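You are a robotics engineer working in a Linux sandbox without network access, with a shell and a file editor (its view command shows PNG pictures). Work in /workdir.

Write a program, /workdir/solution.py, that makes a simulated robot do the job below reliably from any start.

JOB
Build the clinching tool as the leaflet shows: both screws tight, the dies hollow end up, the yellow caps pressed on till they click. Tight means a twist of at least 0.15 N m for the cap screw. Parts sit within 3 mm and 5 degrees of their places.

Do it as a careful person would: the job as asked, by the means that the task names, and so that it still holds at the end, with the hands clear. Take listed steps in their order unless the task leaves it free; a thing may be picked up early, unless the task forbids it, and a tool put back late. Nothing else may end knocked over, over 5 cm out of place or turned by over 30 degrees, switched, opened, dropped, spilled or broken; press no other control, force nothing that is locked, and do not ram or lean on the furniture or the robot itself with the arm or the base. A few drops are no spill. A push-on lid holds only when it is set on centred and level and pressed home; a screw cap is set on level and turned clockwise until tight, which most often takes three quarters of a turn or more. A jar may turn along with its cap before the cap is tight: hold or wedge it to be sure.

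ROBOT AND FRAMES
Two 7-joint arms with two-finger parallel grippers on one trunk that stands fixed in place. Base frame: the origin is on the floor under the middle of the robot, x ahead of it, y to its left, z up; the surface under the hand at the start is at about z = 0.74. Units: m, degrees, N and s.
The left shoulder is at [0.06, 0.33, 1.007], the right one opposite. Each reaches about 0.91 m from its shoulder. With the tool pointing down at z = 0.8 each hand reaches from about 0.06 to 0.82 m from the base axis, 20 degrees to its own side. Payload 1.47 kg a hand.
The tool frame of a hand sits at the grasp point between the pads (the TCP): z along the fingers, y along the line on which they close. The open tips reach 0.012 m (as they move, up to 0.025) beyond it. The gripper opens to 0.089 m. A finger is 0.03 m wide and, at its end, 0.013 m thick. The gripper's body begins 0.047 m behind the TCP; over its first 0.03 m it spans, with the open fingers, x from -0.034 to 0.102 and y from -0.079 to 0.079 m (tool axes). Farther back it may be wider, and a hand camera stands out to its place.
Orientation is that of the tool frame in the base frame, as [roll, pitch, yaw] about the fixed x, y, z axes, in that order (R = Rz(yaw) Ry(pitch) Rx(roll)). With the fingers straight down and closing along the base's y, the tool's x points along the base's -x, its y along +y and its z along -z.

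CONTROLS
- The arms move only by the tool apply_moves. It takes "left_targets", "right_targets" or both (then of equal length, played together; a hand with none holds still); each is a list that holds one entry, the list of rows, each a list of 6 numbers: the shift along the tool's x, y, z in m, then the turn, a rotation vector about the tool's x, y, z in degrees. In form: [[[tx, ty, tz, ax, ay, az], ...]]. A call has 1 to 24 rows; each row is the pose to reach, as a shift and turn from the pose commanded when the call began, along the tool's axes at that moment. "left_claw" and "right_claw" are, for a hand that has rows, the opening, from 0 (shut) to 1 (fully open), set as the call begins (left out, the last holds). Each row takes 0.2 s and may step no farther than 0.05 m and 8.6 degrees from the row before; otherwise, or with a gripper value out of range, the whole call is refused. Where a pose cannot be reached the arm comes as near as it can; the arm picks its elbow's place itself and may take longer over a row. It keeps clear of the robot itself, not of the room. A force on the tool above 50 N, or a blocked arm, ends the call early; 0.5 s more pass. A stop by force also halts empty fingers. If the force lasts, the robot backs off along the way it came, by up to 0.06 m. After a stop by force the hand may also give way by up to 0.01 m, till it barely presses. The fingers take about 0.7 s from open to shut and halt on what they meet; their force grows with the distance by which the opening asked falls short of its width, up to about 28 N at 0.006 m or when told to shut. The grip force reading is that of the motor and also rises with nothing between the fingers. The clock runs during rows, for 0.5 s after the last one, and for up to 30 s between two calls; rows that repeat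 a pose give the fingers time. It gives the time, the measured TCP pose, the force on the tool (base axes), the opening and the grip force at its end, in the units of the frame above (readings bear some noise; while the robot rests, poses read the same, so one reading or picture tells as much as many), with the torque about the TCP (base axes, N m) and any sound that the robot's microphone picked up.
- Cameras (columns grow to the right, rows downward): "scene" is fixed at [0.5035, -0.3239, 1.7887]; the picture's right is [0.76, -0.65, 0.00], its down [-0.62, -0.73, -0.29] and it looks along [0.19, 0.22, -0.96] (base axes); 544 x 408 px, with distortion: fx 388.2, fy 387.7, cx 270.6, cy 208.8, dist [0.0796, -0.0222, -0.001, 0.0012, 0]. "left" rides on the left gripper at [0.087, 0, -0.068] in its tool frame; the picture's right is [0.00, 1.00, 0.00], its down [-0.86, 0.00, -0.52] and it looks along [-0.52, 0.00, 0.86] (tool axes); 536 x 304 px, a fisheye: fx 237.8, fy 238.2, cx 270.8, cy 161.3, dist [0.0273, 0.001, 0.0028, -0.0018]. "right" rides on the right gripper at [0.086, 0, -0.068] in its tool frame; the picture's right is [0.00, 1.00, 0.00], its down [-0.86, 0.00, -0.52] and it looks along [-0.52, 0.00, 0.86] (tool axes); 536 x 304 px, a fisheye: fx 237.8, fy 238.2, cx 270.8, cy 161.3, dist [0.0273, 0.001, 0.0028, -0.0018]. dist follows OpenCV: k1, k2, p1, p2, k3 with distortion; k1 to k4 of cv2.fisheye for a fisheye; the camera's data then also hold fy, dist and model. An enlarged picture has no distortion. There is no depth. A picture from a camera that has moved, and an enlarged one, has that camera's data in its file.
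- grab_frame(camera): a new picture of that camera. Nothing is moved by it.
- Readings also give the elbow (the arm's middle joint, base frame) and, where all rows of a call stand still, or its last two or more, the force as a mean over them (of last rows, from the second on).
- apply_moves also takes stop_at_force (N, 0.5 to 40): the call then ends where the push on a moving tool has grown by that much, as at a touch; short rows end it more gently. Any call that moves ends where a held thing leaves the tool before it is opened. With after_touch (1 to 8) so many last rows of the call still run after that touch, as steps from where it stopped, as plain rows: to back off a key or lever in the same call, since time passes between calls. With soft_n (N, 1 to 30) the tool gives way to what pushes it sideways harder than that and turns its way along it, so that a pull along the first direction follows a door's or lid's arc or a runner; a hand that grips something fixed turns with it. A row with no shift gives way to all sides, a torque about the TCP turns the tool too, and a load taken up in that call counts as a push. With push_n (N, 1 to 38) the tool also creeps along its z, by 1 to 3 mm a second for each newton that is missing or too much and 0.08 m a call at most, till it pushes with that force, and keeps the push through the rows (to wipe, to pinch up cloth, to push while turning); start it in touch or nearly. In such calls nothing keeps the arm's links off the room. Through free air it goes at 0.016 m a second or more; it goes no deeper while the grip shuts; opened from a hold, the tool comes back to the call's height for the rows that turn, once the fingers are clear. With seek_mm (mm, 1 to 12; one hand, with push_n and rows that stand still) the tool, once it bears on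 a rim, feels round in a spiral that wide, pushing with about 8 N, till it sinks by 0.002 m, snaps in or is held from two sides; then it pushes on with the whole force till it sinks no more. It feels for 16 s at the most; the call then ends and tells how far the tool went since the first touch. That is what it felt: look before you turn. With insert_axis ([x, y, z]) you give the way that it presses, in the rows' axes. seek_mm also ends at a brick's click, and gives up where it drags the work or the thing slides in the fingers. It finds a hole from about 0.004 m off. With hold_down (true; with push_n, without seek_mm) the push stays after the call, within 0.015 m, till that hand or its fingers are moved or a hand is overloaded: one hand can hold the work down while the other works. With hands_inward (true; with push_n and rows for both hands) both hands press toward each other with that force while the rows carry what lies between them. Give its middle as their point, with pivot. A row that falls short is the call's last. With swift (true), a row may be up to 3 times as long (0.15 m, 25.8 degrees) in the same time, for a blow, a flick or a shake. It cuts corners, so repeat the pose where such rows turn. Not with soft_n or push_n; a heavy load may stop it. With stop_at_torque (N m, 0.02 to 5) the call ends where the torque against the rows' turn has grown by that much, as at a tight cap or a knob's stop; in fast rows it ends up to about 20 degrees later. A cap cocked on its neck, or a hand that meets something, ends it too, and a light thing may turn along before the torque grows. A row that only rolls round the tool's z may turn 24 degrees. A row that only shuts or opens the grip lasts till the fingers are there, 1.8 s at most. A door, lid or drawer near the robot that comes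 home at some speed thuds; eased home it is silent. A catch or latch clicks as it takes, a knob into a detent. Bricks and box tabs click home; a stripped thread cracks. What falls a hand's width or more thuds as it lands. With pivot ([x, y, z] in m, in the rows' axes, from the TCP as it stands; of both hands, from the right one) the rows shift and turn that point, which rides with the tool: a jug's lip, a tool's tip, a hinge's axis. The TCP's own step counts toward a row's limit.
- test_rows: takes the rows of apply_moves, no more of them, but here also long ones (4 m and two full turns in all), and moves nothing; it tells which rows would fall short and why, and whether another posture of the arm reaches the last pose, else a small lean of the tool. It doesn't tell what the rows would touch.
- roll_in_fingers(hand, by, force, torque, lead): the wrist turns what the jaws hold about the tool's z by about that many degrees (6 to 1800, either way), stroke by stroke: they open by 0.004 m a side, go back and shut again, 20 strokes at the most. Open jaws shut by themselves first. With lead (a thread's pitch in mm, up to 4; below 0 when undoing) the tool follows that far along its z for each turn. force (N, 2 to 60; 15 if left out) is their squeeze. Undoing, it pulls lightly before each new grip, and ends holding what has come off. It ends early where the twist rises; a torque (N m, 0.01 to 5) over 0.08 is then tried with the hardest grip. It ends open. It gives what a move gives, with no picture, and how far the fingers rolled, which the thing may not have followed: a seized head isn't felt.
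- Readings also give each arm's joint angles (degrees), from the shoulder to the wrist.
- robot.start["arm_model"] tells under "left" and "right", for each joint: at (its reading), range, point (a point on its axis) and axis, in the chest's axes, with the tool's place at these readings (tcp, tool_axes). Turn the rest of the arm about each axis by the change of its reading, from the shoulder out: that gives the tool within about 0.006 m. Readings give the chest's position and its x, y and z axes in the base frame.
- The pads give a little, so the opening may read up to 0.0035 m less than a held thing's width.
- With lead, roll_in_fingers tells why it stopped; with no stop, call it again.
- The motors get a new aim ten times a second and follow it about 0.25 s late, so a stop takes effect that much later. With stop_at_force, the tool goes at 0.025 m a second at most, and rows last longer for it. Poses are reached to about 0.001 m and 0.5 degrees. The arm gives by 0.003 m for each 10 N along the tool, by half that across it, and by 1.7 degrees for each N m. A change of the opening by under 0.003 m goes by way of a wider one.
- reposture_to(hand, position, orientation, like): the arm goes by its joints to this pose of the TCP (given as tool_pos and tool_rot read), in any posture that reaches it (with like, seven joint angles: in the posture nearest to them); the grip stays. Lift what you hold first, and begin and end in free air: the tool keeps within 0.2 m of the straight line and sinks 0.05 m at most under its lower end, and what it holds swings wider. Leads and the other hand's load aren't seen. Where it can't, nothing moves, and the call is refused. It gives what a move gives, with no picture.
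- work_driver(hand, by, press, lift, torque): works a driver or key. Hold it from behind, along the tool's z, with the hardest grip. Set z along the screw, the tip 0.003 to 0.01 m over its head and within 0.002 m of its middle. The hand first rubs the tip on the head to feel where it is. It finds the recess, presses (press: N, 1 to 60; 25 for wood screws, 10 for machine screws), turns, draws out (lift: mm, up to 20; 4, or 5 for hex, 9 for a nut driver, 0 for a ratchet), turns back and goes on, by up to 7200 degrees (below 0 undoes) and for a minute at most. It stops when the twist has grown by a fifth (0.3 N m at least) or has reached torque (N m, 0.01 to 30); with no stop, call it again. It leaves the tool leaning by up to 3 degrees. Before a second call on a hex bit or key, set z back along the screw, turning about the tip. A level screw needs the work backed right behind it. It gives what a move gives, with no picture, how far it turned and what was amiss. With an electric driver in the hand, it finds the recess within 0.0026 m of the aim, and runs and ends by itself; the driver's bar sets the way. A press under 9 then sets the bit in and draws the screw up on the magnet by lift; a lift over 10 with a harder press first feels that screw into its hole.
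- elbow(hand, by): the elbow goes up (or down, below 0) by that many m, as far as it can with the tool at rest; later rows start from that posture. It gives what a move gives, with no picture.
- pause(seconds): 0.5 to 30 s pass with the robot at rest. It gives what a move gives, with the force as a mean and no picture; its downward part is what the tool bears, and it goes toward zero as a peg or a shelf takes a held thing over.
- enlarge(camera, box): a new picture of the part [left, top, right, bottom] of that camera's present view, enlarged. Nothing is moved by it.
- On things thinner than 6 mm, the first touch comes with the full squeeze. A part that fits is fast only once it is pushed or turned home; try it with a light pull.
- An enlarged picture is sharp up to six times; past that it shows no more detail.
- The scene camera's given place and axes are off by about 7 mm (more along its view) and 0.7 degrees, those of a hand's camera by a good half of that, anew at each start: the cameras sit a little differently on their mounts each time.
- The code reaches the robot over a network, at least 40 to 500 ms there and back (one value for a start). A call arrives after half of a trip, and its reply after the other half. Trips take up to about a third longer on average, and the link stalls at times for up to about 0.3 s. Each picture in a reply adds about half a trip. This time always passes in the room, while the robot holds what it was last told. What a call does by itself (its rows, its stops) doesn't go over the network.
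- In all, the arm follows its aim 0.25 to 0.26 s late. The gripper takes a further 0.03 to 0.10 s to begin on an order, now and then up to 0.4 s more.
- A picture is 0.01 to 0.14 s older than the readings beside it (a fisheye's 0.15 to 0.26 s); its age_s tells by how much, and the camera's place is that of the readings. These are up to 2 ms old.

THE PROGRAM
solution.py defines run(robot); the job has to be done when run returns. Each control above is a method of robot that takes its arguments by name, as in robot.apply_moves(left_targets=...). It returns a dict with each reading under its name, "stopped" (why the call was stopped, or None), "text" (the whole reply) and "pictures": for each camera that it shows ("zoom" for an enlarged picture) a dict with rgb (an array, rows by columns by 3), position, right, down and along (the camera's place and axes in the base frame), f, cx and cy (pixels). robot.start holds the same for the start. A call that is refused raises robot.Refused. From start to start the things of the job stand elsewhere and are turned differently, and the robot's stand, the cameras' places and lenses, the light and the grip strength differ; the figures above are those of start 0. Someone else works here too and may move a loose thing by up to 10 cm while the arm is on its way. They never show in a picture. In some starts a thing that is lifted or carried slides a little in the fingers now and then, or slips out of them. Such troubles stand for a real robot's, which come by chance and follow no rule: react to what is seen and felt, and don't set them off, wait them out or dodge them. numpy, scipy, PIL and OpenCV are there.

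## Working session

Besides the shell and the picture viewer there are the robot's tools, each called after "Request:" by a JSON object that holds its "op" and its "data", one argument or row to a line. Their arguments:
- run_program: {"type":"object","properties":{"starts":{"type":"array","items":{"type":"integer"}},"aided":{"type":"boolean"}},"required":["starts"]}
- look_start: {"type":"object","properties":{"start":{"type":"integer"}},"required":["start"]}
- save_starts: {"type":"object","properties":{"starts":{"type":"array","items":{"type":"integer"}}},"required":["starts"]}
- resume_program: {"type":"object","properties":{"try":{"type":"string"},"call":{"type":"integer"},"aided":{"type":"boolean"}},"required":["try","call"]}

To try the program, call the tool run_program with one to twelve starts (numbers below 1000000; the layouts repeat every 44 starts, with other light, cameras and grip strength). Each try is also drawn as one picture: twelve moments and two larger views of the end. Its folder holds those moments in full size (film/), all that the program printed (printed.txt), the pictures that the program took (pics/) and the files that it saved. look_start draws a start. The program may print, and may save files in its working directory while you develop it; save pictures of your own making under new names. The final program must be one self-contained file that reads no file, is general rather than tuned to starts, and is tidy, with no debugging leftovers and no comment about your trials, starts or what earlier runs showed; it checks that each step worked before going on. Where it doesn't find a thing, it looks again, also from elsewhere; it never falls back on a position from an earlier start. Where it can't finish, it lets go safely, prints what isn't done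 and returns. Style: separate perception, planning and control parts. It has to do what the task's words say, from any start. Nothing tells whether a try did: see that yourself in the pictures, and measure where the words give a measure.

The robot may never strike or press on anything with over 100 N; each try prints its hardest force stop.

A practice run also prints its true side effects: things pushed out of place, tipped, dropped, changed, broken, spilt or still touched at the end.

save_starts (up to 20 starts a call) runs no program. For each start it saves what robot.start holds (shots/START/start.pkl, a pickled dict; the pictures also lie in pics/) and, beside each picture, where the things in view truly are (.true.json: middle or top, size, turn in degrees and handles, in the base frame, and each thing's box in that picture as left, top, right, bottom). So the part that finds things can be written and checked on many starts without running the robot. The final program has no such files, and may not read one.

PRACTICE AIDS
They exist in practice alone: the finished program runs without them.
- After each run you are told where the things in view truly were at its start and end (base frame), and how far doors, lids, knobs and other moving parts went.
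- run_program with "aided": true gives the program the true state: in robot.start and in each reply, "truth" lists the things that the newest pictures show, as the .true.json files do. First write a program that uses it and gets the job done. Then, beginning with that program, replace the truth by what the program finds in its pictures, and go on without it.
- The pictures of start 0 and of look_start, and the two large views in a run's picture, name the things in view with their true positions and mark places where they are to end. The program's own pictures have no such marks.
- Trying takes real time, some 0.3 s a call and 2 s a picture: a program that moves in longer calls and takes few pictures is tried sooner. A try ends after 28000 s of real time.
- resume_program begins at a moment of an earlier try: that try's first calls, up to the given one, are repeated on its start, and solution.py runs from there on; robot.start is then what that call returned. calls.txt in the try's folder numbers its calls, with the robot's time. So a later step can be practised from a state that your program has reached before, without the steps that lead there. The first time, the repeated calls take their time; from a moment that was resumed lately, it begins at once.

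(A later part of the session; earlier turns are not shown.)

View /workdir/tmp/a.png

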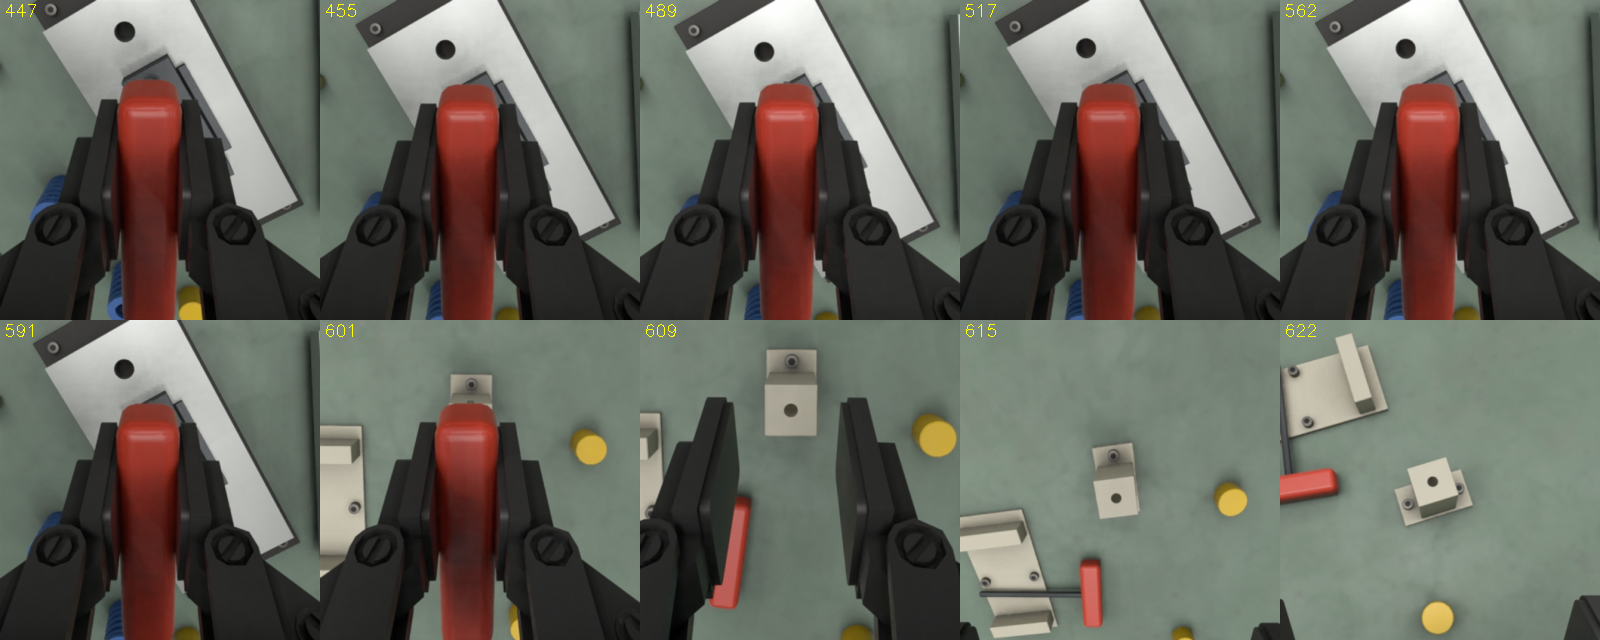

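```bash
cd /workdir; cat src/c_perception.py
```

```text
# ======================================================================================
# Perception: fits the models' edges to the pictures of the hand cameras
# ======================================================================================

TABLE_TINT = np.array([0.856, 1.0, 0.882], np.float32)      # the bench's green under white light
POSSIBLE, LIKELY, SURE = 0.28, 0.36, 0.64                   # qualities of a fit
GRAIN = np.float32(1 / 64)                                  # pictures are kept as whole multiples of this


def packed(values):
    return np.int8(np.clip(np.round(values / GRAIN), -127, 127))


def grown(mask, by):
    return cv2.dilate(np.uint8(mask), np.ones((2 * by + 1,) * 2, np.uint8)) > 0


def closed(mask, by):
    return ~grown(~grown(mask, by), by)


def camera_axes(picture):
    """The stated axes of a picture's camera, with the rounding of their figures taken out."""
    left, _, right = np.linalg.svd(np.stack([picture[name] for name in ("right", "down", "along")], 1))
    return left @ right


class Camera:
    """What has been learnt about one hand's camera."""

    def __init__(self):
        self.mount = frame()        # its true pose, seen from its stated one
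        self.balance = None         # gains that take out its colour cast


class View:
    """An enlarged picture, with the pose and opening of the hand that took it."""

    def __init__(self, picture, camera, tool, gap):
        self.camera, self.tool = camera, tool
        self.focal, self.middle = picture["f"], np.array([picture["cx"], picture["cy"]])
        self.stated = frame(mapped(tool, CAMERA_PLACE), camera_axes(picture))
        self.fingers = Thing(gripper_in_view(round(gap, 3)), tool)
        self.image = np.uint16(cv2.GaussianBlur(np.asarray(picture["rgb"], np.float32), (0, 0), 0.8) / GRAIN)
        self.size = np.array(self.image.shape[1::-1])
        self._fields = {}
        if camera.balance is None:
            camera.balance = TABLE_TINT / self._table_colour()

    @property
    def pose(self):
        return self.stated @ self.camera.mount

    def project(self, points):
        seen = mapped(inverse(self.pose), points)
        return seen[..., :2] / np.maximum(seen[..., 2:], 1e-3) * self.focal + self.middle

    def contains(self, pixels, margin=3):
        return np.all((pixels >= margin) & (pixels < self.size - 1 - margin), -1)

    def at(self, layer, pixels):
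        index = np.clip(pixels + 0.5, 0, self.size - 1).astype(np.int32)
        return layer[index[..., 1], index[..., 0]]

    def on_plane(self, pixels, height):
        rays = np.c_[(pixels - self.middle) / self.focal, np.ones(len(pixels))] @ axes(self.pose).T
        return origin(self.pose) + rays * (height - self.pose[2, 3]) / np.minimum(rays[:, 2:], -1e-3)

    def footprint(self, height):
        """What a coarse grid of pixels shows of a level."""
        return self.on_plane(np.indices((40, 30)).reshape(2, -1).T * self.size / [39, 29], height)

    def _table_colour(self):
        spots = combinations(np.arange(0.45, 0.85, 0.01), np.arange(-0.45, 0.45, 0.01), TABLE_HEIGHT)
        pixels = self.project(np.column_stack(spots))
        colours = GRAIN * self.at(self.image, pixels[self.contains(pixels)]) + 1
        green = colours[:, 1] / (colours[:, 0] + colours[:, 2])
        colour = np.median(colours[green > np.median(green)], 0)
        return colour / colour[1]

    @cached_property
    def labels(self):
        """The colour class of every pixel."""
        red, green, blue = cv2.split(np.log(GRAIN * self.image * self.camera.balance + 6))
        warm, cool = red - green, blue - green
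        labels = np.full(warm.shape, GREY, np.uint8)
        labels[(warm < -0.065) & (cool < -0.045)] = TABLE
        labels[(warm > 0) & (warm - cool > 0.085)] = BEIGE
        labels[(cool < -0.45) & (warm > -0.15)] = YELLOW
        labels[(cool > 0.18) & (cool - warm > 0.35)] = BLUE
        labels[(warm > 0.6) & (cool > -0.5)] = RED
        return labels

    @cached_property
    def edges(self):
        """Thin edges: how sure each is, and the cosine and sine of twice its normal's angle."""
        shade = np.sqrt(GRAIN * self.image + 10) * 20
        dx, dy = (cv2.Sobel(shade, cv2.CV_32F, *order, scale=1 / 8) for order in ((1, 0), (0, 1)))
        cosine, sine = np.mean(dx * dx - dy * dy, 2), np.mean(2 * dx * dy, 2)
        power = np.hypot(cosine, sine) + 1e-6
        normal = np.arctan2(sine, cosine) / 2
        rows, columns = np.indices(power.shape, np.float32)
        beside = [cv2.remap(power, columns + s * np.cos(normal), rows + s * np.sin(normal), cv2.INTER_LINEAR)
                  for s in both(1)]
        floor = max(2.0, 5 * np.sqrt(np.median(power)))
        sure = np.where((power > np.maximum(*beside)) & (power > floor ** 2 / 4), power / (power + floor ** 2), 0)
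        return packed(np.dstack([sure, sure * cosine / power, sure * sine / power]))

    def field(self, blur):
        """The edges' directions, smeared so that a near miss still scores."""
        if blur not in self._fields:
            self._fields[blur] = packed(cv2.GaussianBlur(GRAIN * self.edges[..., 1:], (0, 0), blur) * 2.3 * blur)
        return self._fields[blur]

    def silhouette(self, things, grow=0, above=0.0):
        """The pixels covered by those solids of some things that reach above a height."""
        mask = np.zeros(self.image.shape[:2], np.uint8)
        for thing in things:
            for hull in (mapped(thing.pose, solid.hull) for solid in thing.kind.shape.solids):
                if hull[:, 2].max() > above:
                    corners = np.clip(self.project(hull), -20000, 20000)
                    cv2.fillConvexPoly(mask, cv2.convexHull(np.round(corners).astype(np.int32)), 1)
        return grown(mask, grow)

    def drawing(self, things, grow):
        """The pixels near the visible edges of some things."""
        mask = np.zeros(self.image.shape[:2], np.uint8)
        for thing in things:
            points, pixels, normals = self.outline(thing, [])
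            ranges = np.linalg.norm(points - origin(self.pose), axis=1, keepdims=True)
            along = 0.6 * thing.kind.shape.spacing * self.focal / ranges * normals[:, ::-1] * [-1, 1]
            cv2.polylines(mask, np.round(np.stack([pixels - along, pixels + along], 1)).astype(np.int32), False, 1)
        return grown(mask, grow)

    def beyond(self, outline):
        """The pixels that look past the bench."""
        pixels = np.indices(self.size[::-1] // 4)[::-1].reshape(2, -1).T * 4
        coarse = inside(outline, self.on_plane(pixels, TABLE_HEIGHT)).reshape(self.size[::-1] // 4) < 0.005
        return cv2.resize(np.uint8(coarse), self.size.tolist()) > 0

    def sees(self, points, things):
        """Which points are in the picture and hidden neither by the things nor by the fingers."""
        seen = self.contains(self.project(points))
        eye, middle = origin(self.pose), points.mean(0)
        spread = np.linalg.norm(points - middle, axis=1).max()
        for thing in [self.fingers, *things]:
            along = np.clip((thing.centre - middle) @ (eye - middle) / np.sum((eye - middle) ** 2), 0, 1)
            if np.linalg.norm(thing.centre - middle - along * (eye - middle)) < thing.kind.shape.radius + spread:
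                back = inverse(thing.pose)
                seen[seen] = ~thing.kind.shape.hides(mapped(back, points[seen]), mapped(back, eye))
        return seen

    def outline(self, thing, others):
        """The visible edge points of a thing, their pixels, and the edges' normals there."""
        eye = mapped(inverse(thing.pose), origin(self.pose))
        points, directions, facing = thing.kind.shape.outline(eye[None])
        points, directions = mapped(thing.pose, points[0]), directions @ axes(thing.pose).T
        keep = facing[0] & (np.abs(angle(directions, points - origin(self.pose)) - 90) < 75)
        if keep.any():
            keep[keep] = self.sees(points[keep], [thing, *others])
        pixels = self.project(points[keep])
        along = unit(self.project(points[keep] + 1e-4 * directions[keep]) - pixels)
        return points[keep], pixels, along[:, ::-1] * [-1, 1]

    def nearest_edges(self, pixels, normals, reach):
        """How far along each normal the likeliest edge lies, and how sure that edge is."""
        steps = np.arange(-reach - 1, reach + 1.1, 0.5)
        lines = pixels[:, None] + steps[:, None] * normals[:, None]
        along = normals[:, None, ::-1] * [-1, 1]
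        profile = sum(GRAIN * cv2.remap(self.image, (lines + k * along).astype(np.float32), None, cv2.INTER_LINEAR,
                                        borderMode=cv2.BORDER_REPLICATE) for k in (-1.5, 0, 1.5)) / 3
        slope = np.linalg.norm(profile[:, 2:] - profile[:, :-2], axis=2)
        before, here, after, steps = slope[:, :-2], slope[:, 1:-1], slope[:, 2:], steps[2:-2]
        merit = ((here >= before) & (here > after)) * np.sqrt(here) * np.exp(-0.5 * (steps / (0.8 * reach)) ** 2)
        best = np.arange(len(pixels)), merit.argmax(1)
        bend = np.minimum(before[best] - 2 * here[best] + after[best], -1e-6)
        offsets = steps[best[1]] + np.clip(0.25 * (before[best] - after[best]) / bend, -0.5, 0.5)
        return offsets, (merit[best] > 0) * here[best] ** 2 / (here[best] ** 2 + 3.5 ** 2)


def rough_scores(kind, poses, views, blur, samples=60):
    """How well each of many poses matches the pictures' edges, with nothing taken as hidden."""
    every = max(1, (len(kind.shape.creases) + len(kind.shape.flanks)) // samples) | 1
    total, count = np.zeros(len(poses)), np.zeros(len(poses))
    centres = mapped(poses, kind.shape.centre)
    for view in views:
        margin = -0.5 * kind.shape.radius * view.focal / np.linalg.norm(centres.mean(0) - origin(view.pose))
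        within = np.flatnonzero(view.contains(view.project(centres), margin))
        for chunk in batches(within, 30000 // samples):
            local = inverse(view.pose) @ poses[chunk]
            points, directions, facing = kind.shape.outline(origin(inverse(local)), every)
            points, directions = mapped(local, points), directions @ axes(local).swapaxes(1, 2)
            flat = points[..., :2] / np.maximum(points[..., 2:], 1e-3)
            dx, dy = np.moveaxis(directions[..., :2] - flat * directions[..., 2:], -1, 0)
            pixels = flat * view.focal + view.middle
            facing &= view.contains(pixels)
            cosine, sine = np.moveaxis(GRAIN * view.at(view.field(blur), pixels), -1, 0)
            agree = (cosine * (dy * dy - dx * dx) - sine * 2 * dx * dy) / (dx * dx + dy * dy + 0.02)
            total[chunk] += np.sum(np.minimum(agree, 1) * facing, 1)
            count[chunk] += facing.sum(1)
    return total / (count + 0.2 * samples)


def climb(thing, views, spread, count, blurs):
    """Moves a thing to the best of random nearby poses, in ever smaller steps."""
    chance = np.random.default_rng(0)
    for step, blur in enumerate(blurs):
        twists = chance.normal(size=(count, 6)) * spread * 0.6 ** step
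        twists[0] = 0
        poses = twisted(thing.pose, twists, thing.centre)
        thing.pose = poses[np.argmax(rough_scores(thing.kind, poses, views, blur, 100))]


def refine(thing, views, others, spread, reaches, about=None):
    """Fits a thing's pose to the edges. It is expected within the spread (three shifts and three turns, along
    the axes of a frame and about its origin) of where it was. Returns the information that the edges hold on it."""
    about = frame(thing.centre) if about is None else about
    weight = np.kron(np.eye(2), axes(about)) / np.asarray(spread)
    # One more unknown for each picture: with its bevels, a loose part may look a little larger or smaller.
    prior = block_diag(weight @ weight.T, np.eye(len(views)) / (0.001 if thing.kind.holds else 1e-7) ** 2)
    moved, information = np.zeros(len(prior)), np.zeros_like(prior)
    for reach in reaches:
        slopes, offsets, sure, pivot = [], [], [], origin(about) + moved[:3]
        for view, own in zip(views, np.eye(len(views))):
            points, pixels, normals = view.outline(thing, others)
            if len(points):
                seen = mapped(inverse(view.pose), points)
                pull = np.c_[normals, -np.sum(normals * seen[:, :2], 1) / seen[:, 2]] * view.focal / seen[:, 2:]
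                pull = pull @ axes(view.pose).T
                growth = np.sum(pull * (points - thing.centre), 1) / thing.kind.shape.radius
                slopes.append(np.c_[pull, np.radians(np.cross(points - pivot, pull)), np.outer(growth, own)])
                for found, values in zip((offsets, sure), view.nearest_edges(pixels, normals, reach)):
                    found.append(values)
        if not slopes:
            break
        slopes, offsets, sure = map(np.concatenate, (slopes, offsets, sure))
        step = np.zeros(len(prior))
        for scale in np.array([3, 2, 1, 1, 1]) * max(0.35, reach / 6):
            trust = sure / (1 + ((offsets - slopes @ step) / scale) ** 2)
            information = slopes.T @ (slopes * trust[:, None])
            step = np.linalg.solve(information + prior, slopes.T @ (trust * offsets) - prior @ moved)
        thing.pose = twisted(thing.pose, step[:6], pivot)
        moved[:6] += step[:6]
    return information[:6, :6]


def support(thing, views, others, rivals=()):
    """From 0 to 1, how well the pictures bear a thing out; and the share of its edges that they show.
    Edges that may as well be those of its rivals don't count."""
    shape, found, tinted = thing.kind.shape, [], []
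    colours = thing.kind.colours[:1 if thing.kind.holds else None]
    skin, bare = mapped(thing.pose, shape.skin[:, 0]), shape.skin[:, 0, 2] < thing.kind.bare
    for view in views:
        _, pixels, normals = view.outline(thing, others)
        if rivals and len(pixels):
            own = ~view.at(view.drawing(rivals, 3), pixels)
            pixels, normals = pixels[own], normals[own]
        if len(pixels):
            slack = max(1.0, 0.0004 * view.focal / np.linalg.norm(thing.centre - origin(view.pose)))
            doubled = np.stack([normals[:, 0] ** 2 - normals[:, 1] ** 2, 2 * normals[:, 0] * normals[:, 1]], 1)
            across = np.linspace(-slack, slack, 5)[:, None] * normals[:, None]
            near = GRAIN * view.at(view.edges, pixels[:, None] + across)
            agree = np.sum(near[..., 1:] * doubled[:, None], -1)
            found.extend(np.max(np.where(agree > 0.6 * near[..., 0], near[..., 0], 0), 1))
            keep = angle(shape.skin[:, 1] @ axes(thing.pose).T, origin(view.pose) - skin) < 70
            keep[keep] = view.sees(skin[keep], [thing, *others])
            labels = view.at(view.labels, view.project(skin[keep]))
            right = np.where(bare[keep], labels == GREY, np.isin(labels, colours))
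            tinted.extend(right + 0.4 * (labels == TABLE) * (GREY in colours))      # steel mirrors the bench
    shown = len(found) / len(shape.creases)
< truncated lines 271-337 >
...dComponentsWithStats(np.uint8(~top))
    largest = 1 + np.argmax(sizes[1:, cv2.CC_STAT_AREA])
    corners = cv2.boxPoints(cv2.minAreaRect(grid[patches == largest, :2].astype(np.float32)))
    return cv2.convexHull(corners)[:, 0].astype(float)


def inside(outline, points):
    """How far within a convex outline the points lie, in the plan."""
    inward = unit(np.roll(outline, -1, 0) - outline)[:, ::-1] * [-1, 1]
    return np.min(points[..., :2] @ inward.T - np.sum(outline * inward, 1), -1)


def resting(kind, roll, yaws, level):
    """Poses of a thing that lies on a level surface, with its middle over the frame's origin."""
    poses = turn("z", yaws) @ turn("x", roll)
    lift = level - mapped(turn("x", roll), kind.shape.hull)[:, 2].min()
    return shifted(poses, lift * UP - mapped(poses, kind.shape.centre) * [1, 1, 0])


class Clues:
    """The pixels that may show one more thing of a kind, on a level or at any height.
    Those behind which it may hide, and those beyond the bench, say nothing."""

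    def __init__(self, kind, views, known, outline, level=np.inf):
        self.views, self.layers = views, []
        self.doubt = 0.1 if level < np.inf else 0.6         # counts like so many pictures against
        for view in views:
            plain = [thing for thing in known if thing.kind.deck and view.contains(view.project(thing.centre), -400)]
            alike = view.silhouette([thing for thing in plain if thing.kind.colours[0] in kind.colours], 3)
            hidden = view.silhouette(plain, 3, level + 0.005)
            hidden |= view.silhouette([view.fingers, *set(known) - set(plain)], 3)
            likely = np.isin(view.labels, kind.colours) & ~alike
            strange = grown(GRAIN * view.edges[..., 0] > 0.7, 1) & ~view.drawing(plain, 3)
            if GREY in kind.colours:
                likely |= strange
            if kind.holds:      # in front of what has its colour, only edges give it away
                width = int(kind.holds[0].width / 2 * view.focal / (view.pose[2, 3] - TABLE_HEIGHT))
                likely |= alike & closed(strange, width)
                hidden |= view.beyond(outline)
            self.layers.append(np.int8(np.where(hidden, -1, closed(likely, 2))))

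    def agreement(self, spots, offsets):
        """For each spot and each set of offsets from it, the share of those points that the clues bear out."""
        votes, voters = np.zeros((2, len(spots), offsets.shape[-3]))
        for view, layer in zip(self.views, self.layers):
            within = np.flatnonzero(view.contains(view.project(spots), -20))
            for chunk in batches(within, 50000 // np.prod(offsets.shape[-3:-1])):
                pixels = view.project(spots[chunk, None, None] + (offsets if offsets.ndim == 3 else offsets[chunk]))
                vote = np.where(view.contains(pixels), view.at(layer, pixels), -1)
                votes[chunk] += np.sum(vote > 0, -1)
                voters[chunk] += np.sum(vote >= 0, -1)
        return votes / (voters + self.doubt * offsets.shape[-2])

    def spots(self, height, pitch, where, least):
        """The points of a level grid on which most of the pictures agree."""
        seen = (view.on_plane(np.argwhere(layer > 0)[:, ::-1], height) for view, layer in zip(self.views, self.layers))
        cells = np.unique(np.concatenate([np.unique(np.round(spots[:, :2] / pitch) @ [1, 1j]) for spots in seen]))
        spots = np.c_[cells.real * pitch, cells.imag * pitch, np.full(len(cells), height)]
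        spots = spots[where(spots)]
        return spots[self.agreement(spots, np.zeros((1, 1, 3)))[:, 0] > least]


def guesses_at_rest(kind, clues, where, level):
    """Sets of poses at rest on a surface, at which the top of a thing of a kind would cover the clues."""
    shape = kind.shape
    pitch = np.clip(shape.radius / 22, 0.002, 0.014)
    for roll in kind.rolls:
        span = 360 if roll % 180 else kind.period or 1
        stances = resting(kind, roll, np.arange(0, span, np.degrees(2 * pitch / shape.radius)), level)
        sky = axes(stances[0]).T @ UP
        tops = kind.coat[(kind.coat[:, 1] @ sky > 0.5) & ~shape.hides(kind.coat[:, 0], 1000 * sky), 0]
        tops = mapped(stances, tops[np.linspace(0, len(tops) - 1, 13).astype(int)])
        anchors = tops[:, np.argmin(np.linalg.norm(tops[0, :, :2], axis=1))]
        spots = clues.spots(anchors[0, 2], pitch, where, 0.6)
        spots = spots[::len(spots) * len(stances) // 150000 + 1]
        hull = mapped(stances[0], shape.hull)
        compass = mapped(turn("z", np.arange(0, 360, 45)), [1, 0, 0])
        beside = compass * (np.max(hull @ compass.T, 0)[:, None] + 0.012) + hull[:, 2].mean() * UP
        cover = clues.agreement(spots, tops - anchors[:, None]).ravel()
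        margin = clues.agreement(spots, mapped(stances @ inverse(stances[0]), beside) - anchors[:, None]).ravel()
        best = np.argsort(0.5 * margin - cover)[:4000]
        spot, stance = np.divmod(best[cover[best] > 0.45], len(stances))
        if len(spot):
            yield shifted(stances[stance], spots[spot] - anchors[stance])


def guesses_anyhow(kind, clues, where):
    """Sets of poses of any slant and height at which a thing of a kind would fill the clues, bred from random ones."""
    shape, chance = kind.shape, np.random.default_rng(0)
    pitch = np.clip(shape.radius / 10, 0.003, 0.008)
    spots = np.concatenate([clues.spots(TABLE_HEIGHT + rise, pitch, where, 0.63)
                            for rise in np.arange(0.005, 0.11 + shape.radius, pitch)])
    if not len(spots):
        return
    skin = kind.coat[chance.choice(len(kind.coat), 24, replace=False)]
    body, halo = skin[:, 0] - 0.002 * skin[:, 1], skin[:, 0] + 0.01 * skin[:, 1]
    poses = frame(chance.choice(spots, 15000), Rotation.random(15000, chance).as_matrix())
    poses = poses @ frame(-chance.choice(body, 15000))
    for spread in 1, 0.6, 0.35, 0.2:
        centres = mapped(poses, shape.centre)
        samples = np.stack([mapped(poses, body), mapped(poses, halo)], 1)
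        merit = clues.agreement(centres, samples - centres[:, None, None]) @ [1, -0.5]
        merit -= 100 * np.maximum(TABLE_HEIGHT - np.minimum(samples[:, 0, :, 2].min(1), poses[:, 2, 3]), 0)
        best = np.argsort(-merit)[:2000]
        merit = merit[best] + rough_scores(kind, poses[best], clues.views, 5)
        ends = mapped(poses[best], shape.hull[[0, -1]]).reshape(-1, 6)
        poses = np.repeat(poses[best[peaks(merit, ends, spread * shape.radius / 4, 60)]], 100, 0)
        twists = chance.normal(size=(len(poses), 6)) * spread * np.repeat([0.002 + shape.radius / 12, 12], 3)
        centres = mapped(poses, shape.centre) + twists[:, :3]
        poses = frame(centres, rotation(twists[:, 3:]) @ axes(poses)) @ frame(-shape.centre)
    yield poses


def peaks(scores, places, apart, count):
    """The indices of the best scores whose places are some way apart."""
    scores, chosen = scores.copy(), []
    while len(chosen) < count and np.any(scores > -np.inf):
        chosen.append(np.argmax(scores))
        scores[np.linalg.norm(places - places[chosen[-1]], axis=1) < apart] = -np.inf
    return chosen


def rested(thing, level):
    """The pose nearest to a thing's own in which it lies still on a level surface."""
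    up, rolls = axes(thing.pose).T @ UP, np.radians(thing.kind.rolls)
    side = unit(up * [not thing.kind.period, 1, 0] + [0, 1e-6, 0])
    ups = np.outer(np.sin(rolls), side) + np.outer(np.cos(rolls), UP)
    pose = twisted(thing.pose, np.r_[0, 0, 0, swing(axes(thing.pose) @ ups[np.argmax(ups @ up)], UP)], thing.centre)
    return shifted(pose, (level - mapped(pose, thing.kind.shape.hull)[:, 2].min()) * UP)


def end_for_end(thing):
    middle = origin(thing.kind.deck.pose) if thing.kind.deck else thing.kind.shape.centre
    return Thing(thing.kind, thing.pose @ frame(2 * middle) @ turn("x", 180))


def faced(thing, views, others):
    """A thing, or the same end for end if the pictures show its hollow or its shank on the other side."""
    def net(thing):
        score, shown = support(thing, views, others)
        return (score - 0.45) * shown

    if thing.kind in (DIE, CAP):
        views = [view for view in views if abs(z_axis(thing.pose) @ unit(origin(view.pose) - thing.centre)) > 0.55]
    elif thing.kind is not PLATE:
        return thing
    return end_for_end(thing) if net(end_for_end(thing)) > net(thing) + 0.04 else thing


def shunt(thing, views):
    """Moves a slab along its length to where its ends match best. Its sides look the same all along."""
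    if thing.kind.deck:
        poses = thing.pose @ frame(np.outer(np.linspace(-0.2, 0.2, 61), [thing.kind.shape.radius, 0, 0]))
        thing.pose = poses[np.argmax(rough_scores(thing.kind, poses, views, 1.5, 400))]


def slide(thing, views, others, level):
    """A copy of a thing, laid on a surface and fitted there."""
    thing = Thing(thing.kind, rested(thing, level))
    reach = max(0.002, thing.kind.shape.radius / 30)
    climb(thing, views, [reach, reach, 0, 0, 0, np.degrees(reach / thing.kind.shape.radius)], 120, (5, 3, 1.5))
    shunt(thing, views)
    refine(thing, views, others, [0.005, 0.005, 1e-5, 0.001, 0.001, 10], (3, 2, 2))
    return faced(thing, views, others)


def loosen(thing, views, others):
    """A copy of a thing, fitted with its height and its slant left free."""
    radius, results = thing.kind.shape.radius, []
    sway = min(10, np.degrees(0.012 / radius))
    for reach, blurs in (0.4, (1.5, 1.5, 1.5)), (1, (5, 5, 3, 3, 1.5)):
        free = Thing(thing.kind, thing.pose)
        climb(free, views, reach * np.array([0.002, 0.002, 0.001 + radius / 20, sway, sway, 3]), 300, blurs)
        shunt(free, views)
        refine(free, views, others, [0.005, 0.005, 0.003, sway, sway, 10], (3, 2, 2))
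        results.append((evidence(free, views, others), free))
    return faced(ranked(results)[0][1], views, others)


def settle(thing, views, others, level):
    """The best fit near a rough pose: at rest on the surface, the other way round, or leaning on something."""
    merit = partial(evidence, views=views, others=others)
    best = slide(thing, views, others, level)
    if thing.kind in (SCREW, PILLAR):
        best = max(best, slide(end_for_end(best), views, others, level), key=merit)
    if thing.kind.holds and len(views) > 1:
        free = loosen(thing if merit(thing) > 0.8 * merit(best) else best, views, others)
        if merit(free) > 1.1 * merit(best):
            return free
    return best


def showing(views, thing):
    near = [view for view in views if view.contains(view.project(thing.centre), -40)]
    return near[::len(near) // 7 + 1]


def rated(thing, views, known, outline):
    """How credible a thing is that has just been found, and the thing."""
    near = showing(views, thing)
    score, shown = support(thing, near, known, neighbours(thing, known, 0.05))
    if thing.kind.holds:
        score *= min(1, shown / 0.9) * isolation(thing, near, known, outline) * possibility(thing, known)
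        score *= inside(outline, mapped(thing.pose, thing.kind.balance * UP)) > -0.01
    return score, thing


def shortlist(kind, guesses, views, count):
    """The things, some from each set of poses, that match the edges best."""
    rough = []
    for poses in guesses:
        scores = rough_scores(kind, poses, views, 3 if kind.shape.radius > 0.04 else 1.5)
        rough += [(scores[best], Thing(kind, poses[best]))
                  for best in peaks(scores, mapped(poses, kind.shape.centre), 0.25 * kind.shape.radius, count)]
    rough = ranked(rough)[:count + 2 * len(kind.rolls)]
    return [thing for score, thing in rough if score > max(0.05, 0.4 * rough[0][0])]


def search_at_rest(kind, views, known, outline, where, level):
    """The most credible thing of a kind on a level surface, rated."""
    views = [view for view in views if where(view.footprint(level)).any()]
    if not views:
        return 0.0, None
    guesses = guesses_at_rest(kind, Clues(kind, views, known, outline, level), where, level)
    rough = ranked(rated(slide(thing, showing(views, thing), known, level), views, known, outline)
                   for thing in shortlist(kind, guesses, views, 4))
    results = [(0.0, None)]
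    for _, thing in rough[:4]:
        if results[-1][0] < SURE:
            results.append(rated(settle(thing, showing(views, thing), known, level), views, known, outline))
    return ranked(results)[0]


def search_anyhow(kind, views, known, outline, where):
    """The most credible thing of a kind that leans on others or is stuck in them, rated."""
    rough = shortlist(kind, guesses_anyhow(kind, Clues(kind, views, known, outline), where), views, 6)
    if kind in (SCREW, PILLAR):
        rough += [end_for_end(thing) for thing in rough[:3]]
    fits = [loosen(thing, showing(views, thing), known) for thing in rough]
    return ranked([(0.0, None)] + [rated(thing, views, known, outline) for thing in fits])[0]


def ranked(scored):
    return sorted(scored, key=lambda entry: -entry[0])


def calibrate(base, views, others, passes):
    """Finds the base's pose and how each camera truly sits, from views of the base from several places."""
    cameras = list(dict.fromkeys(view.camera for view in views))
    prior = np.diag(np.r_[0.02, 0.02, 0.00002, 0.01, 0.01, 5, np.tile([0.004] * 3 + [0.4] * 3, len(cameras))] ** -2.0)
    for reaches in passes:
        mounts = [np.r_[origin(camera.mount), rotation_vector(axes(camera.mount))] for camera in cameras]
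        normal, target = prior.copy(), -prior @ np.concatenate([np.zeros(6), *mounts])
        for view in views:
            seen = Thing(BASE, base.pose)
            information = refine(seen, [view], others, [0.01, 0.01, 0.01, 1.5, 1.5, 3], reaches)
            if quality(seen, [view], others) < 0.45:
                continue
            offset = np.r_[seen.centre - base.centre, rotation_vector(axes(seen.pose) @ axes(base.pose).T)]
            # A camera that sits otherwise than assumed shows the base moved the opposite way.
            lever = np.radians(np.cross(np.eye(3), base.centre - origin(view.pose))).T
            mounting = np.block([[np.eye(3), lever], [np.zeros((3, 3)), np.eye(3)]])
            mounting = mounting @ np.kron(np.eye(2), axes(view.pose))
            design = np.zeros((6, len(prior)))
            column = 6 + 6 * cameras.index(view.camera)
            design[:, :6], design[:, column:column + 6] = np.eye(6), -mounting
            jitter = mounting @ np.diag(np.repeat([0.00015, 0.02], 3) ** 2) @ mounting.T
            weight = information @ np.linalg.inv(np.eye(6) + jitter @ information)
            normal += design.T @ weight @ design
            target += design.T @ weight @ offset
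        step = np.linalg.solve(normal, target)
        base.pose = twisted(base.pose, step[:6], base.centre)
        for camera, change in zip(cameras, step[6:].reshape(-1, 6)):
            camera.mount = camera.mount @ frame(change[:3], rotation(change[3:]))
```

```bash
cd /workdir; sed -n 268,335p src/c_perception.py; cat src/d_bench.py
```

```text
            right = np.where(bare[keep], labels == GREY, np.isin(labels, colours))
            tinted.extend(right + 0.4 * (labels == TABLE) * (GREY in colours))      # steel mirrors the bench
    shown = len(found) / len(shape.creases)
    if shown < 0.12 or not tinted:
        return 0.0, 0.0
    return float(np.mean(found) * min(1, np.mean(tinted) / 0.55)), shown


def quality(thing, views, others):
    return support(thing, views, others)[0]


def neighbours(thing, others, gap):
    reach = thing.kind.shape.radius + gap
    return [other for other in others if np.linalg.norm(other.centre - thing.centre) < other.kind.shape.radius + reach]


def possibility(thing, others):
    """1 for a pose in the open, down to 0 for one that is sunk in the bench or in other things."""
    skin = mapped(thing.pose, thing.kind.shape.skin[:, 0])
    sunk = skin[:, 2] < TABLE_HEIGHT - 0.002
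    for other in neighbours(thing, others, 0):
        sunk |= other.kind.shape.encloses(mapped(inverse(other.pose), skin), 0.0015)
        sunk |= other.kind is thing.kind and np.linalg.norm(other.centre - thing.centre) < 0.006
    return np.clip(1.1 - 4 * sunk.mean(), 0, 1)


def evidence(thing, views, others):
    """Like the quality, but of two fits that are borne out the one that explains more edges has more."""
    score, shown = support(thing, views, others)
    return score * shown ** 0.25 * possibility(thing, others)


def refit(thing, views, others, seeds, about=None):
    """The best of the fits from several seeds, and its quality. A seed is a pose, the spread round it
    and a handicap that says how unlikely it is. The likeliest comes first."""
    results = []
    for pose, spread, handicap in seeds:
        seen = Thing(thing.kind, pose)
        refine(seen, views, others, spread, (10, 6, 3, 2), about)
        results.append((quality(seen, views, others) + 0.04 - handicap, seen))
        if results[0][0] > SURE + 0.1:
            break
    return ranked(results)[0]


def isolation(thing, views, others, outline):
    """1 for a thing with nothing but the bench and known things round it, less if it is part of something else."""
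    strange = []
    for view in views:
        width = int(0.012 * view.focal / np.linalg.norm(thing.centre - origin(view.pose)))
        halo = view.silhouette([thing], width + 2) & ~view.silhouette([thing, view.fingers, *others], 2 + width // 4)
        over_bench = inside(outline, view.on_plane(np.argwhere(halo)[:, ::-1], TABLE_HEIGHT)) > 0
        strange.extend(view.labels[halo][over_bench] != TABLE)
    return 1 - max(np.sum(strange) / (len(strange) + 50) - 0.12, 0) / 0.6


def table_outline(views):
    """The corners of the bench top, in the plan. Dark things that only mirror its green don't count."""
    x, y = np.meshgrid(np.arange(0.1, 1.4, 0.004), np.arange(-1, 1, 0.004))
    grid = np.dstack([x, y, np.full(x.shape, TABLE_HEIGHT)])
    votes = np.zeros(x.shape)
    for view in views:
        pixels, brightness, green = view.project(grid), view.image[..., 1], view.labels == TABLE
        if green.any():
            green &= brightness > 0.5 * np.median(brightness[green])
            counts = view.contains(pixels) & ~view.at(view.silhouette([view.fingers], 6), pixels)
            votes += counts * np.where(view.at(green, pixels), 1, -0.7)
class Bench:
    """What is known of the things on the bench."""

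    def __init__(self, outline, things=()):
        self.outline, self.things = outline, list(things)
        self.vacancy = None         # the seat that is being filled, as the thing that belongs there

    def all(self, kind):
        return [thing for thing in self.things if thing.kind is kind]

    def others(self, *things):
        return [thing for thing in self.things if thing not in things]

    def covers(self, spots):
        return inside(self.outline, spots) > 0.005

    def surfaces(self):
        """The levels on which things can lie, each with a test of which spots it covers."""
        def over(thing, spots):
            deck = thing.kind.deck
            return np.all(abs(mapped(inverse(thing.pose @ deck.pose), spots))[..., :2] < deck.half[:2], -1)

        yield TABLE_HEIGHT, self.covers
        for thing in self.things:
            if thing.kind.deck and thing.kind.deck.half[2] > 0.004 and tilt(thing.pose) < 3:
                yield mapped(thing.pose, thing.kind.deck.hull)[:, 2].max(), partial(over, thing)

    def candidates(self, kind, views, hint):
        """Things of a kind that the pictures may show, rated; the plainer explanations first."""
        if self.vacancy and self.vacancy.kind is kind and (seen := self.find_on_seat(kind, self.vacancy.pose, views)):
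            yield quality(seen, views, self.things) - 0.15, seen
        for level, where in self.surfaces():
            yield search_at_rest(kind, views, self.things, self.outline, where, level)
            if not kind.holds:
                return
        if hint:
            score, thing = rated(loosen(hint, views, self.things), views, self.things, self.outline)
            yield 0.9 * score, thing
        score, thing = search_anyhow(kind, views, self.things, self.outline, self.covers)
        yield 0.85 * score, thing

    def discover(self, kind, views, hint=None):
        """Looks in the pictures for one more thing of a kind, and notes it."""
        best, found = LIKELY, None
        for score, thing in self.candidates(kind, views, hint):
            if score > best:
                best, found = score, thing
            if best > SURE:
                break
        if found:
            shown = support(found, showing(views, found), self.things)[1]
            found.doubtful = best < SURE or tilt(found.pose) > 5 or shown < 1.5
            self.things.append(found)
        return found

    def complete(self, views, kinds):
        """Looks in the pictures for all that is missing of some kinds."""
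        for kind in kinds:
            while len(self.all(kind)) < kind.count and self.discover(kind, views):
                pass

    def unexplained(self, views, count, passed):
        """The places where the pictures agree best that something unknown lies, away from some that are passed over."""
        found = []
        for level, where in self.surfaces():
            clues = Clues(ANYTHING, views, self.things, self.outline, level)
            spots = clues.spots(level + 0.006, 0.002, where, 0.6)
            found.append(np.c_[spots, clues.agreement(spots, np.zeros((1, 1, 3)))])
        spots, shares = np.split(np.concatenate(found), [3], 1)
        sizes = np.array([shares[near].sum() for near in KDTree(spots).query_ball_point(spots, 0.016)])
        for place in passed:
            sizes[np.linalg.norm(spots - place, axis=1) < 0.035] = 0
        return spots[sizes > 20][peaks(sizes[sizes > 20], spots[sizes > 20], 0.05, count)]

    def level_under(self, thing):
        foot = thing.hull[:, 2].min()
        levels = [level for level, where in self.surfaces() if level < foot + 0.005 and where(thing.centre)]
        return max(levels, default=TABLE_HEIGHT)

    def track(self, thing, views):
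        """Fits a thing anew where it was. False if the pictures say that it is not there."""
        others, level = self.others(thing), self.level_under(thing)
        at_rest = rested(thing, level)
        if rows_needed(thing.pose, at_rest, 0.0035, 0.5) > 1:       # it leans on or stands in something
            score, seen = refit(thing, views, others, [(thing.pose, [0.001, 0.001, 0.0005, 1, 1, 2], 0)])
            if score < SURE and quality(loosen(thing, views, others), views, others) > score + 0.2:
                return False
        else:
            score, seen = refit(thing, views, others, [(at_rest, [0.003, 0.003, 1e-5, 0.001, 0.001, 5], 0)])
            if score < SURE:
                afresh = settle(thing, views, others, level)
                if quality(afresh, views, others) > score + 0.05:
                    score, seen = quality(afresh, views, others), afresh
        if score > POSSIBLE:
            thing.pose = faced(seen, views, others).pose
        return score > POSSIBLE

    def find_on_seat(self, kind, seat, views, *ignored):
        """The thing of a kind that is on a seat or stuck over it, if the pictures show one."""
        others, spread = self.others(*ignored), [0.003 if kind is BLOCK else 0.0003, 0.0003, 0.004, 0.3, 0.3, 1]
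        rises = 0, -0.003, 0.003, 0.006, 0.01, 0.015
        seeds = [(shifted(seat, rise * UP), spread, 0.04 * bool(rise)) for rise in rises]
        score, seen = refit(Thing(kind, seat), views, others, seeds, seat)
        return faced(seen, views, others) if score > LIKELY else None

    def question(self, views):
        """Marks the loose things that the pictures contradict."""
        for thing in self.things:
            score, shown = support(thing, views, self.others(thing))
            thing.doubtful |= thing.loose and shown > 0.5 and score < LIKELY


def fit_in_hand(thing, view, others):
    """Finds where a held thing sits in the fingers, between which it may have slid down or turned."""
    across, down = view.tool[:3, 1], way_in(view.tool)
    pads = frame(mapped(view.tool, 0.018 * UP), np.stack([np.cross(across, down), across, down], 1))
    slips = [(frame((0, 0, slid)), 0.04) for slid in (0.003, -0.003, 0.006, 0.01, 0.015)]
    slips += [(frame((aside, 0, 0)), 0.08 + 20 * abs(aside)) for aside in (0.003, -0.003, 0.006, -0.006, 0.01, -0.01)]
    slips += [(turn("y", pitch), 0.06) for pitch in (5, -5, 12, -12, 25, -25)]
    firm, sliding = ([0.0004, 0.0003, play, 0.3, 2, 0.5] for play in (0.001, 0.003))
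    seeds = [(thing.pose, firm, 0)]
    seeds += [(pads @ slip @ inverse(pads) @ thing.pose, sliding, handicap) for slip, handicap in slips]
    if thing.kind.period:
        seeds += [(pose, firm, 0.06) for pose in thing.pose @ turn("z", [5, -5, 12, -12, 21, -21, 30, -30])]
    score, seen = refit(thing, [view], others, seeds, pads)
    if score < 0.5:
        slips = np.random.default_rng(0).uniform([-0.015, 0, -0.01, -80], [0.015, 0, 0.05, 80], (30000, 4))
        poses = pads @ turn("y", slips[:, 3]) @ frame(slips[:, :3]) @ inverse(pads) @ thing.pose
        seeds = [(poses[best], [0.003, 0.0003, 0.003, 0.3, 5, 0.5], 0.15)
                 for best in peaks(rough_scores(thing.kind, poses, [view], 5), slips * [1, 1, 1, 0.001], 0.01, 12)]
        score, seen = ranked([(score, seen), refit(thing, [view], others, seeds, pads)])[0]
    if score > POSSIBLE:
        thing.pose = seen.pose
    return score
```

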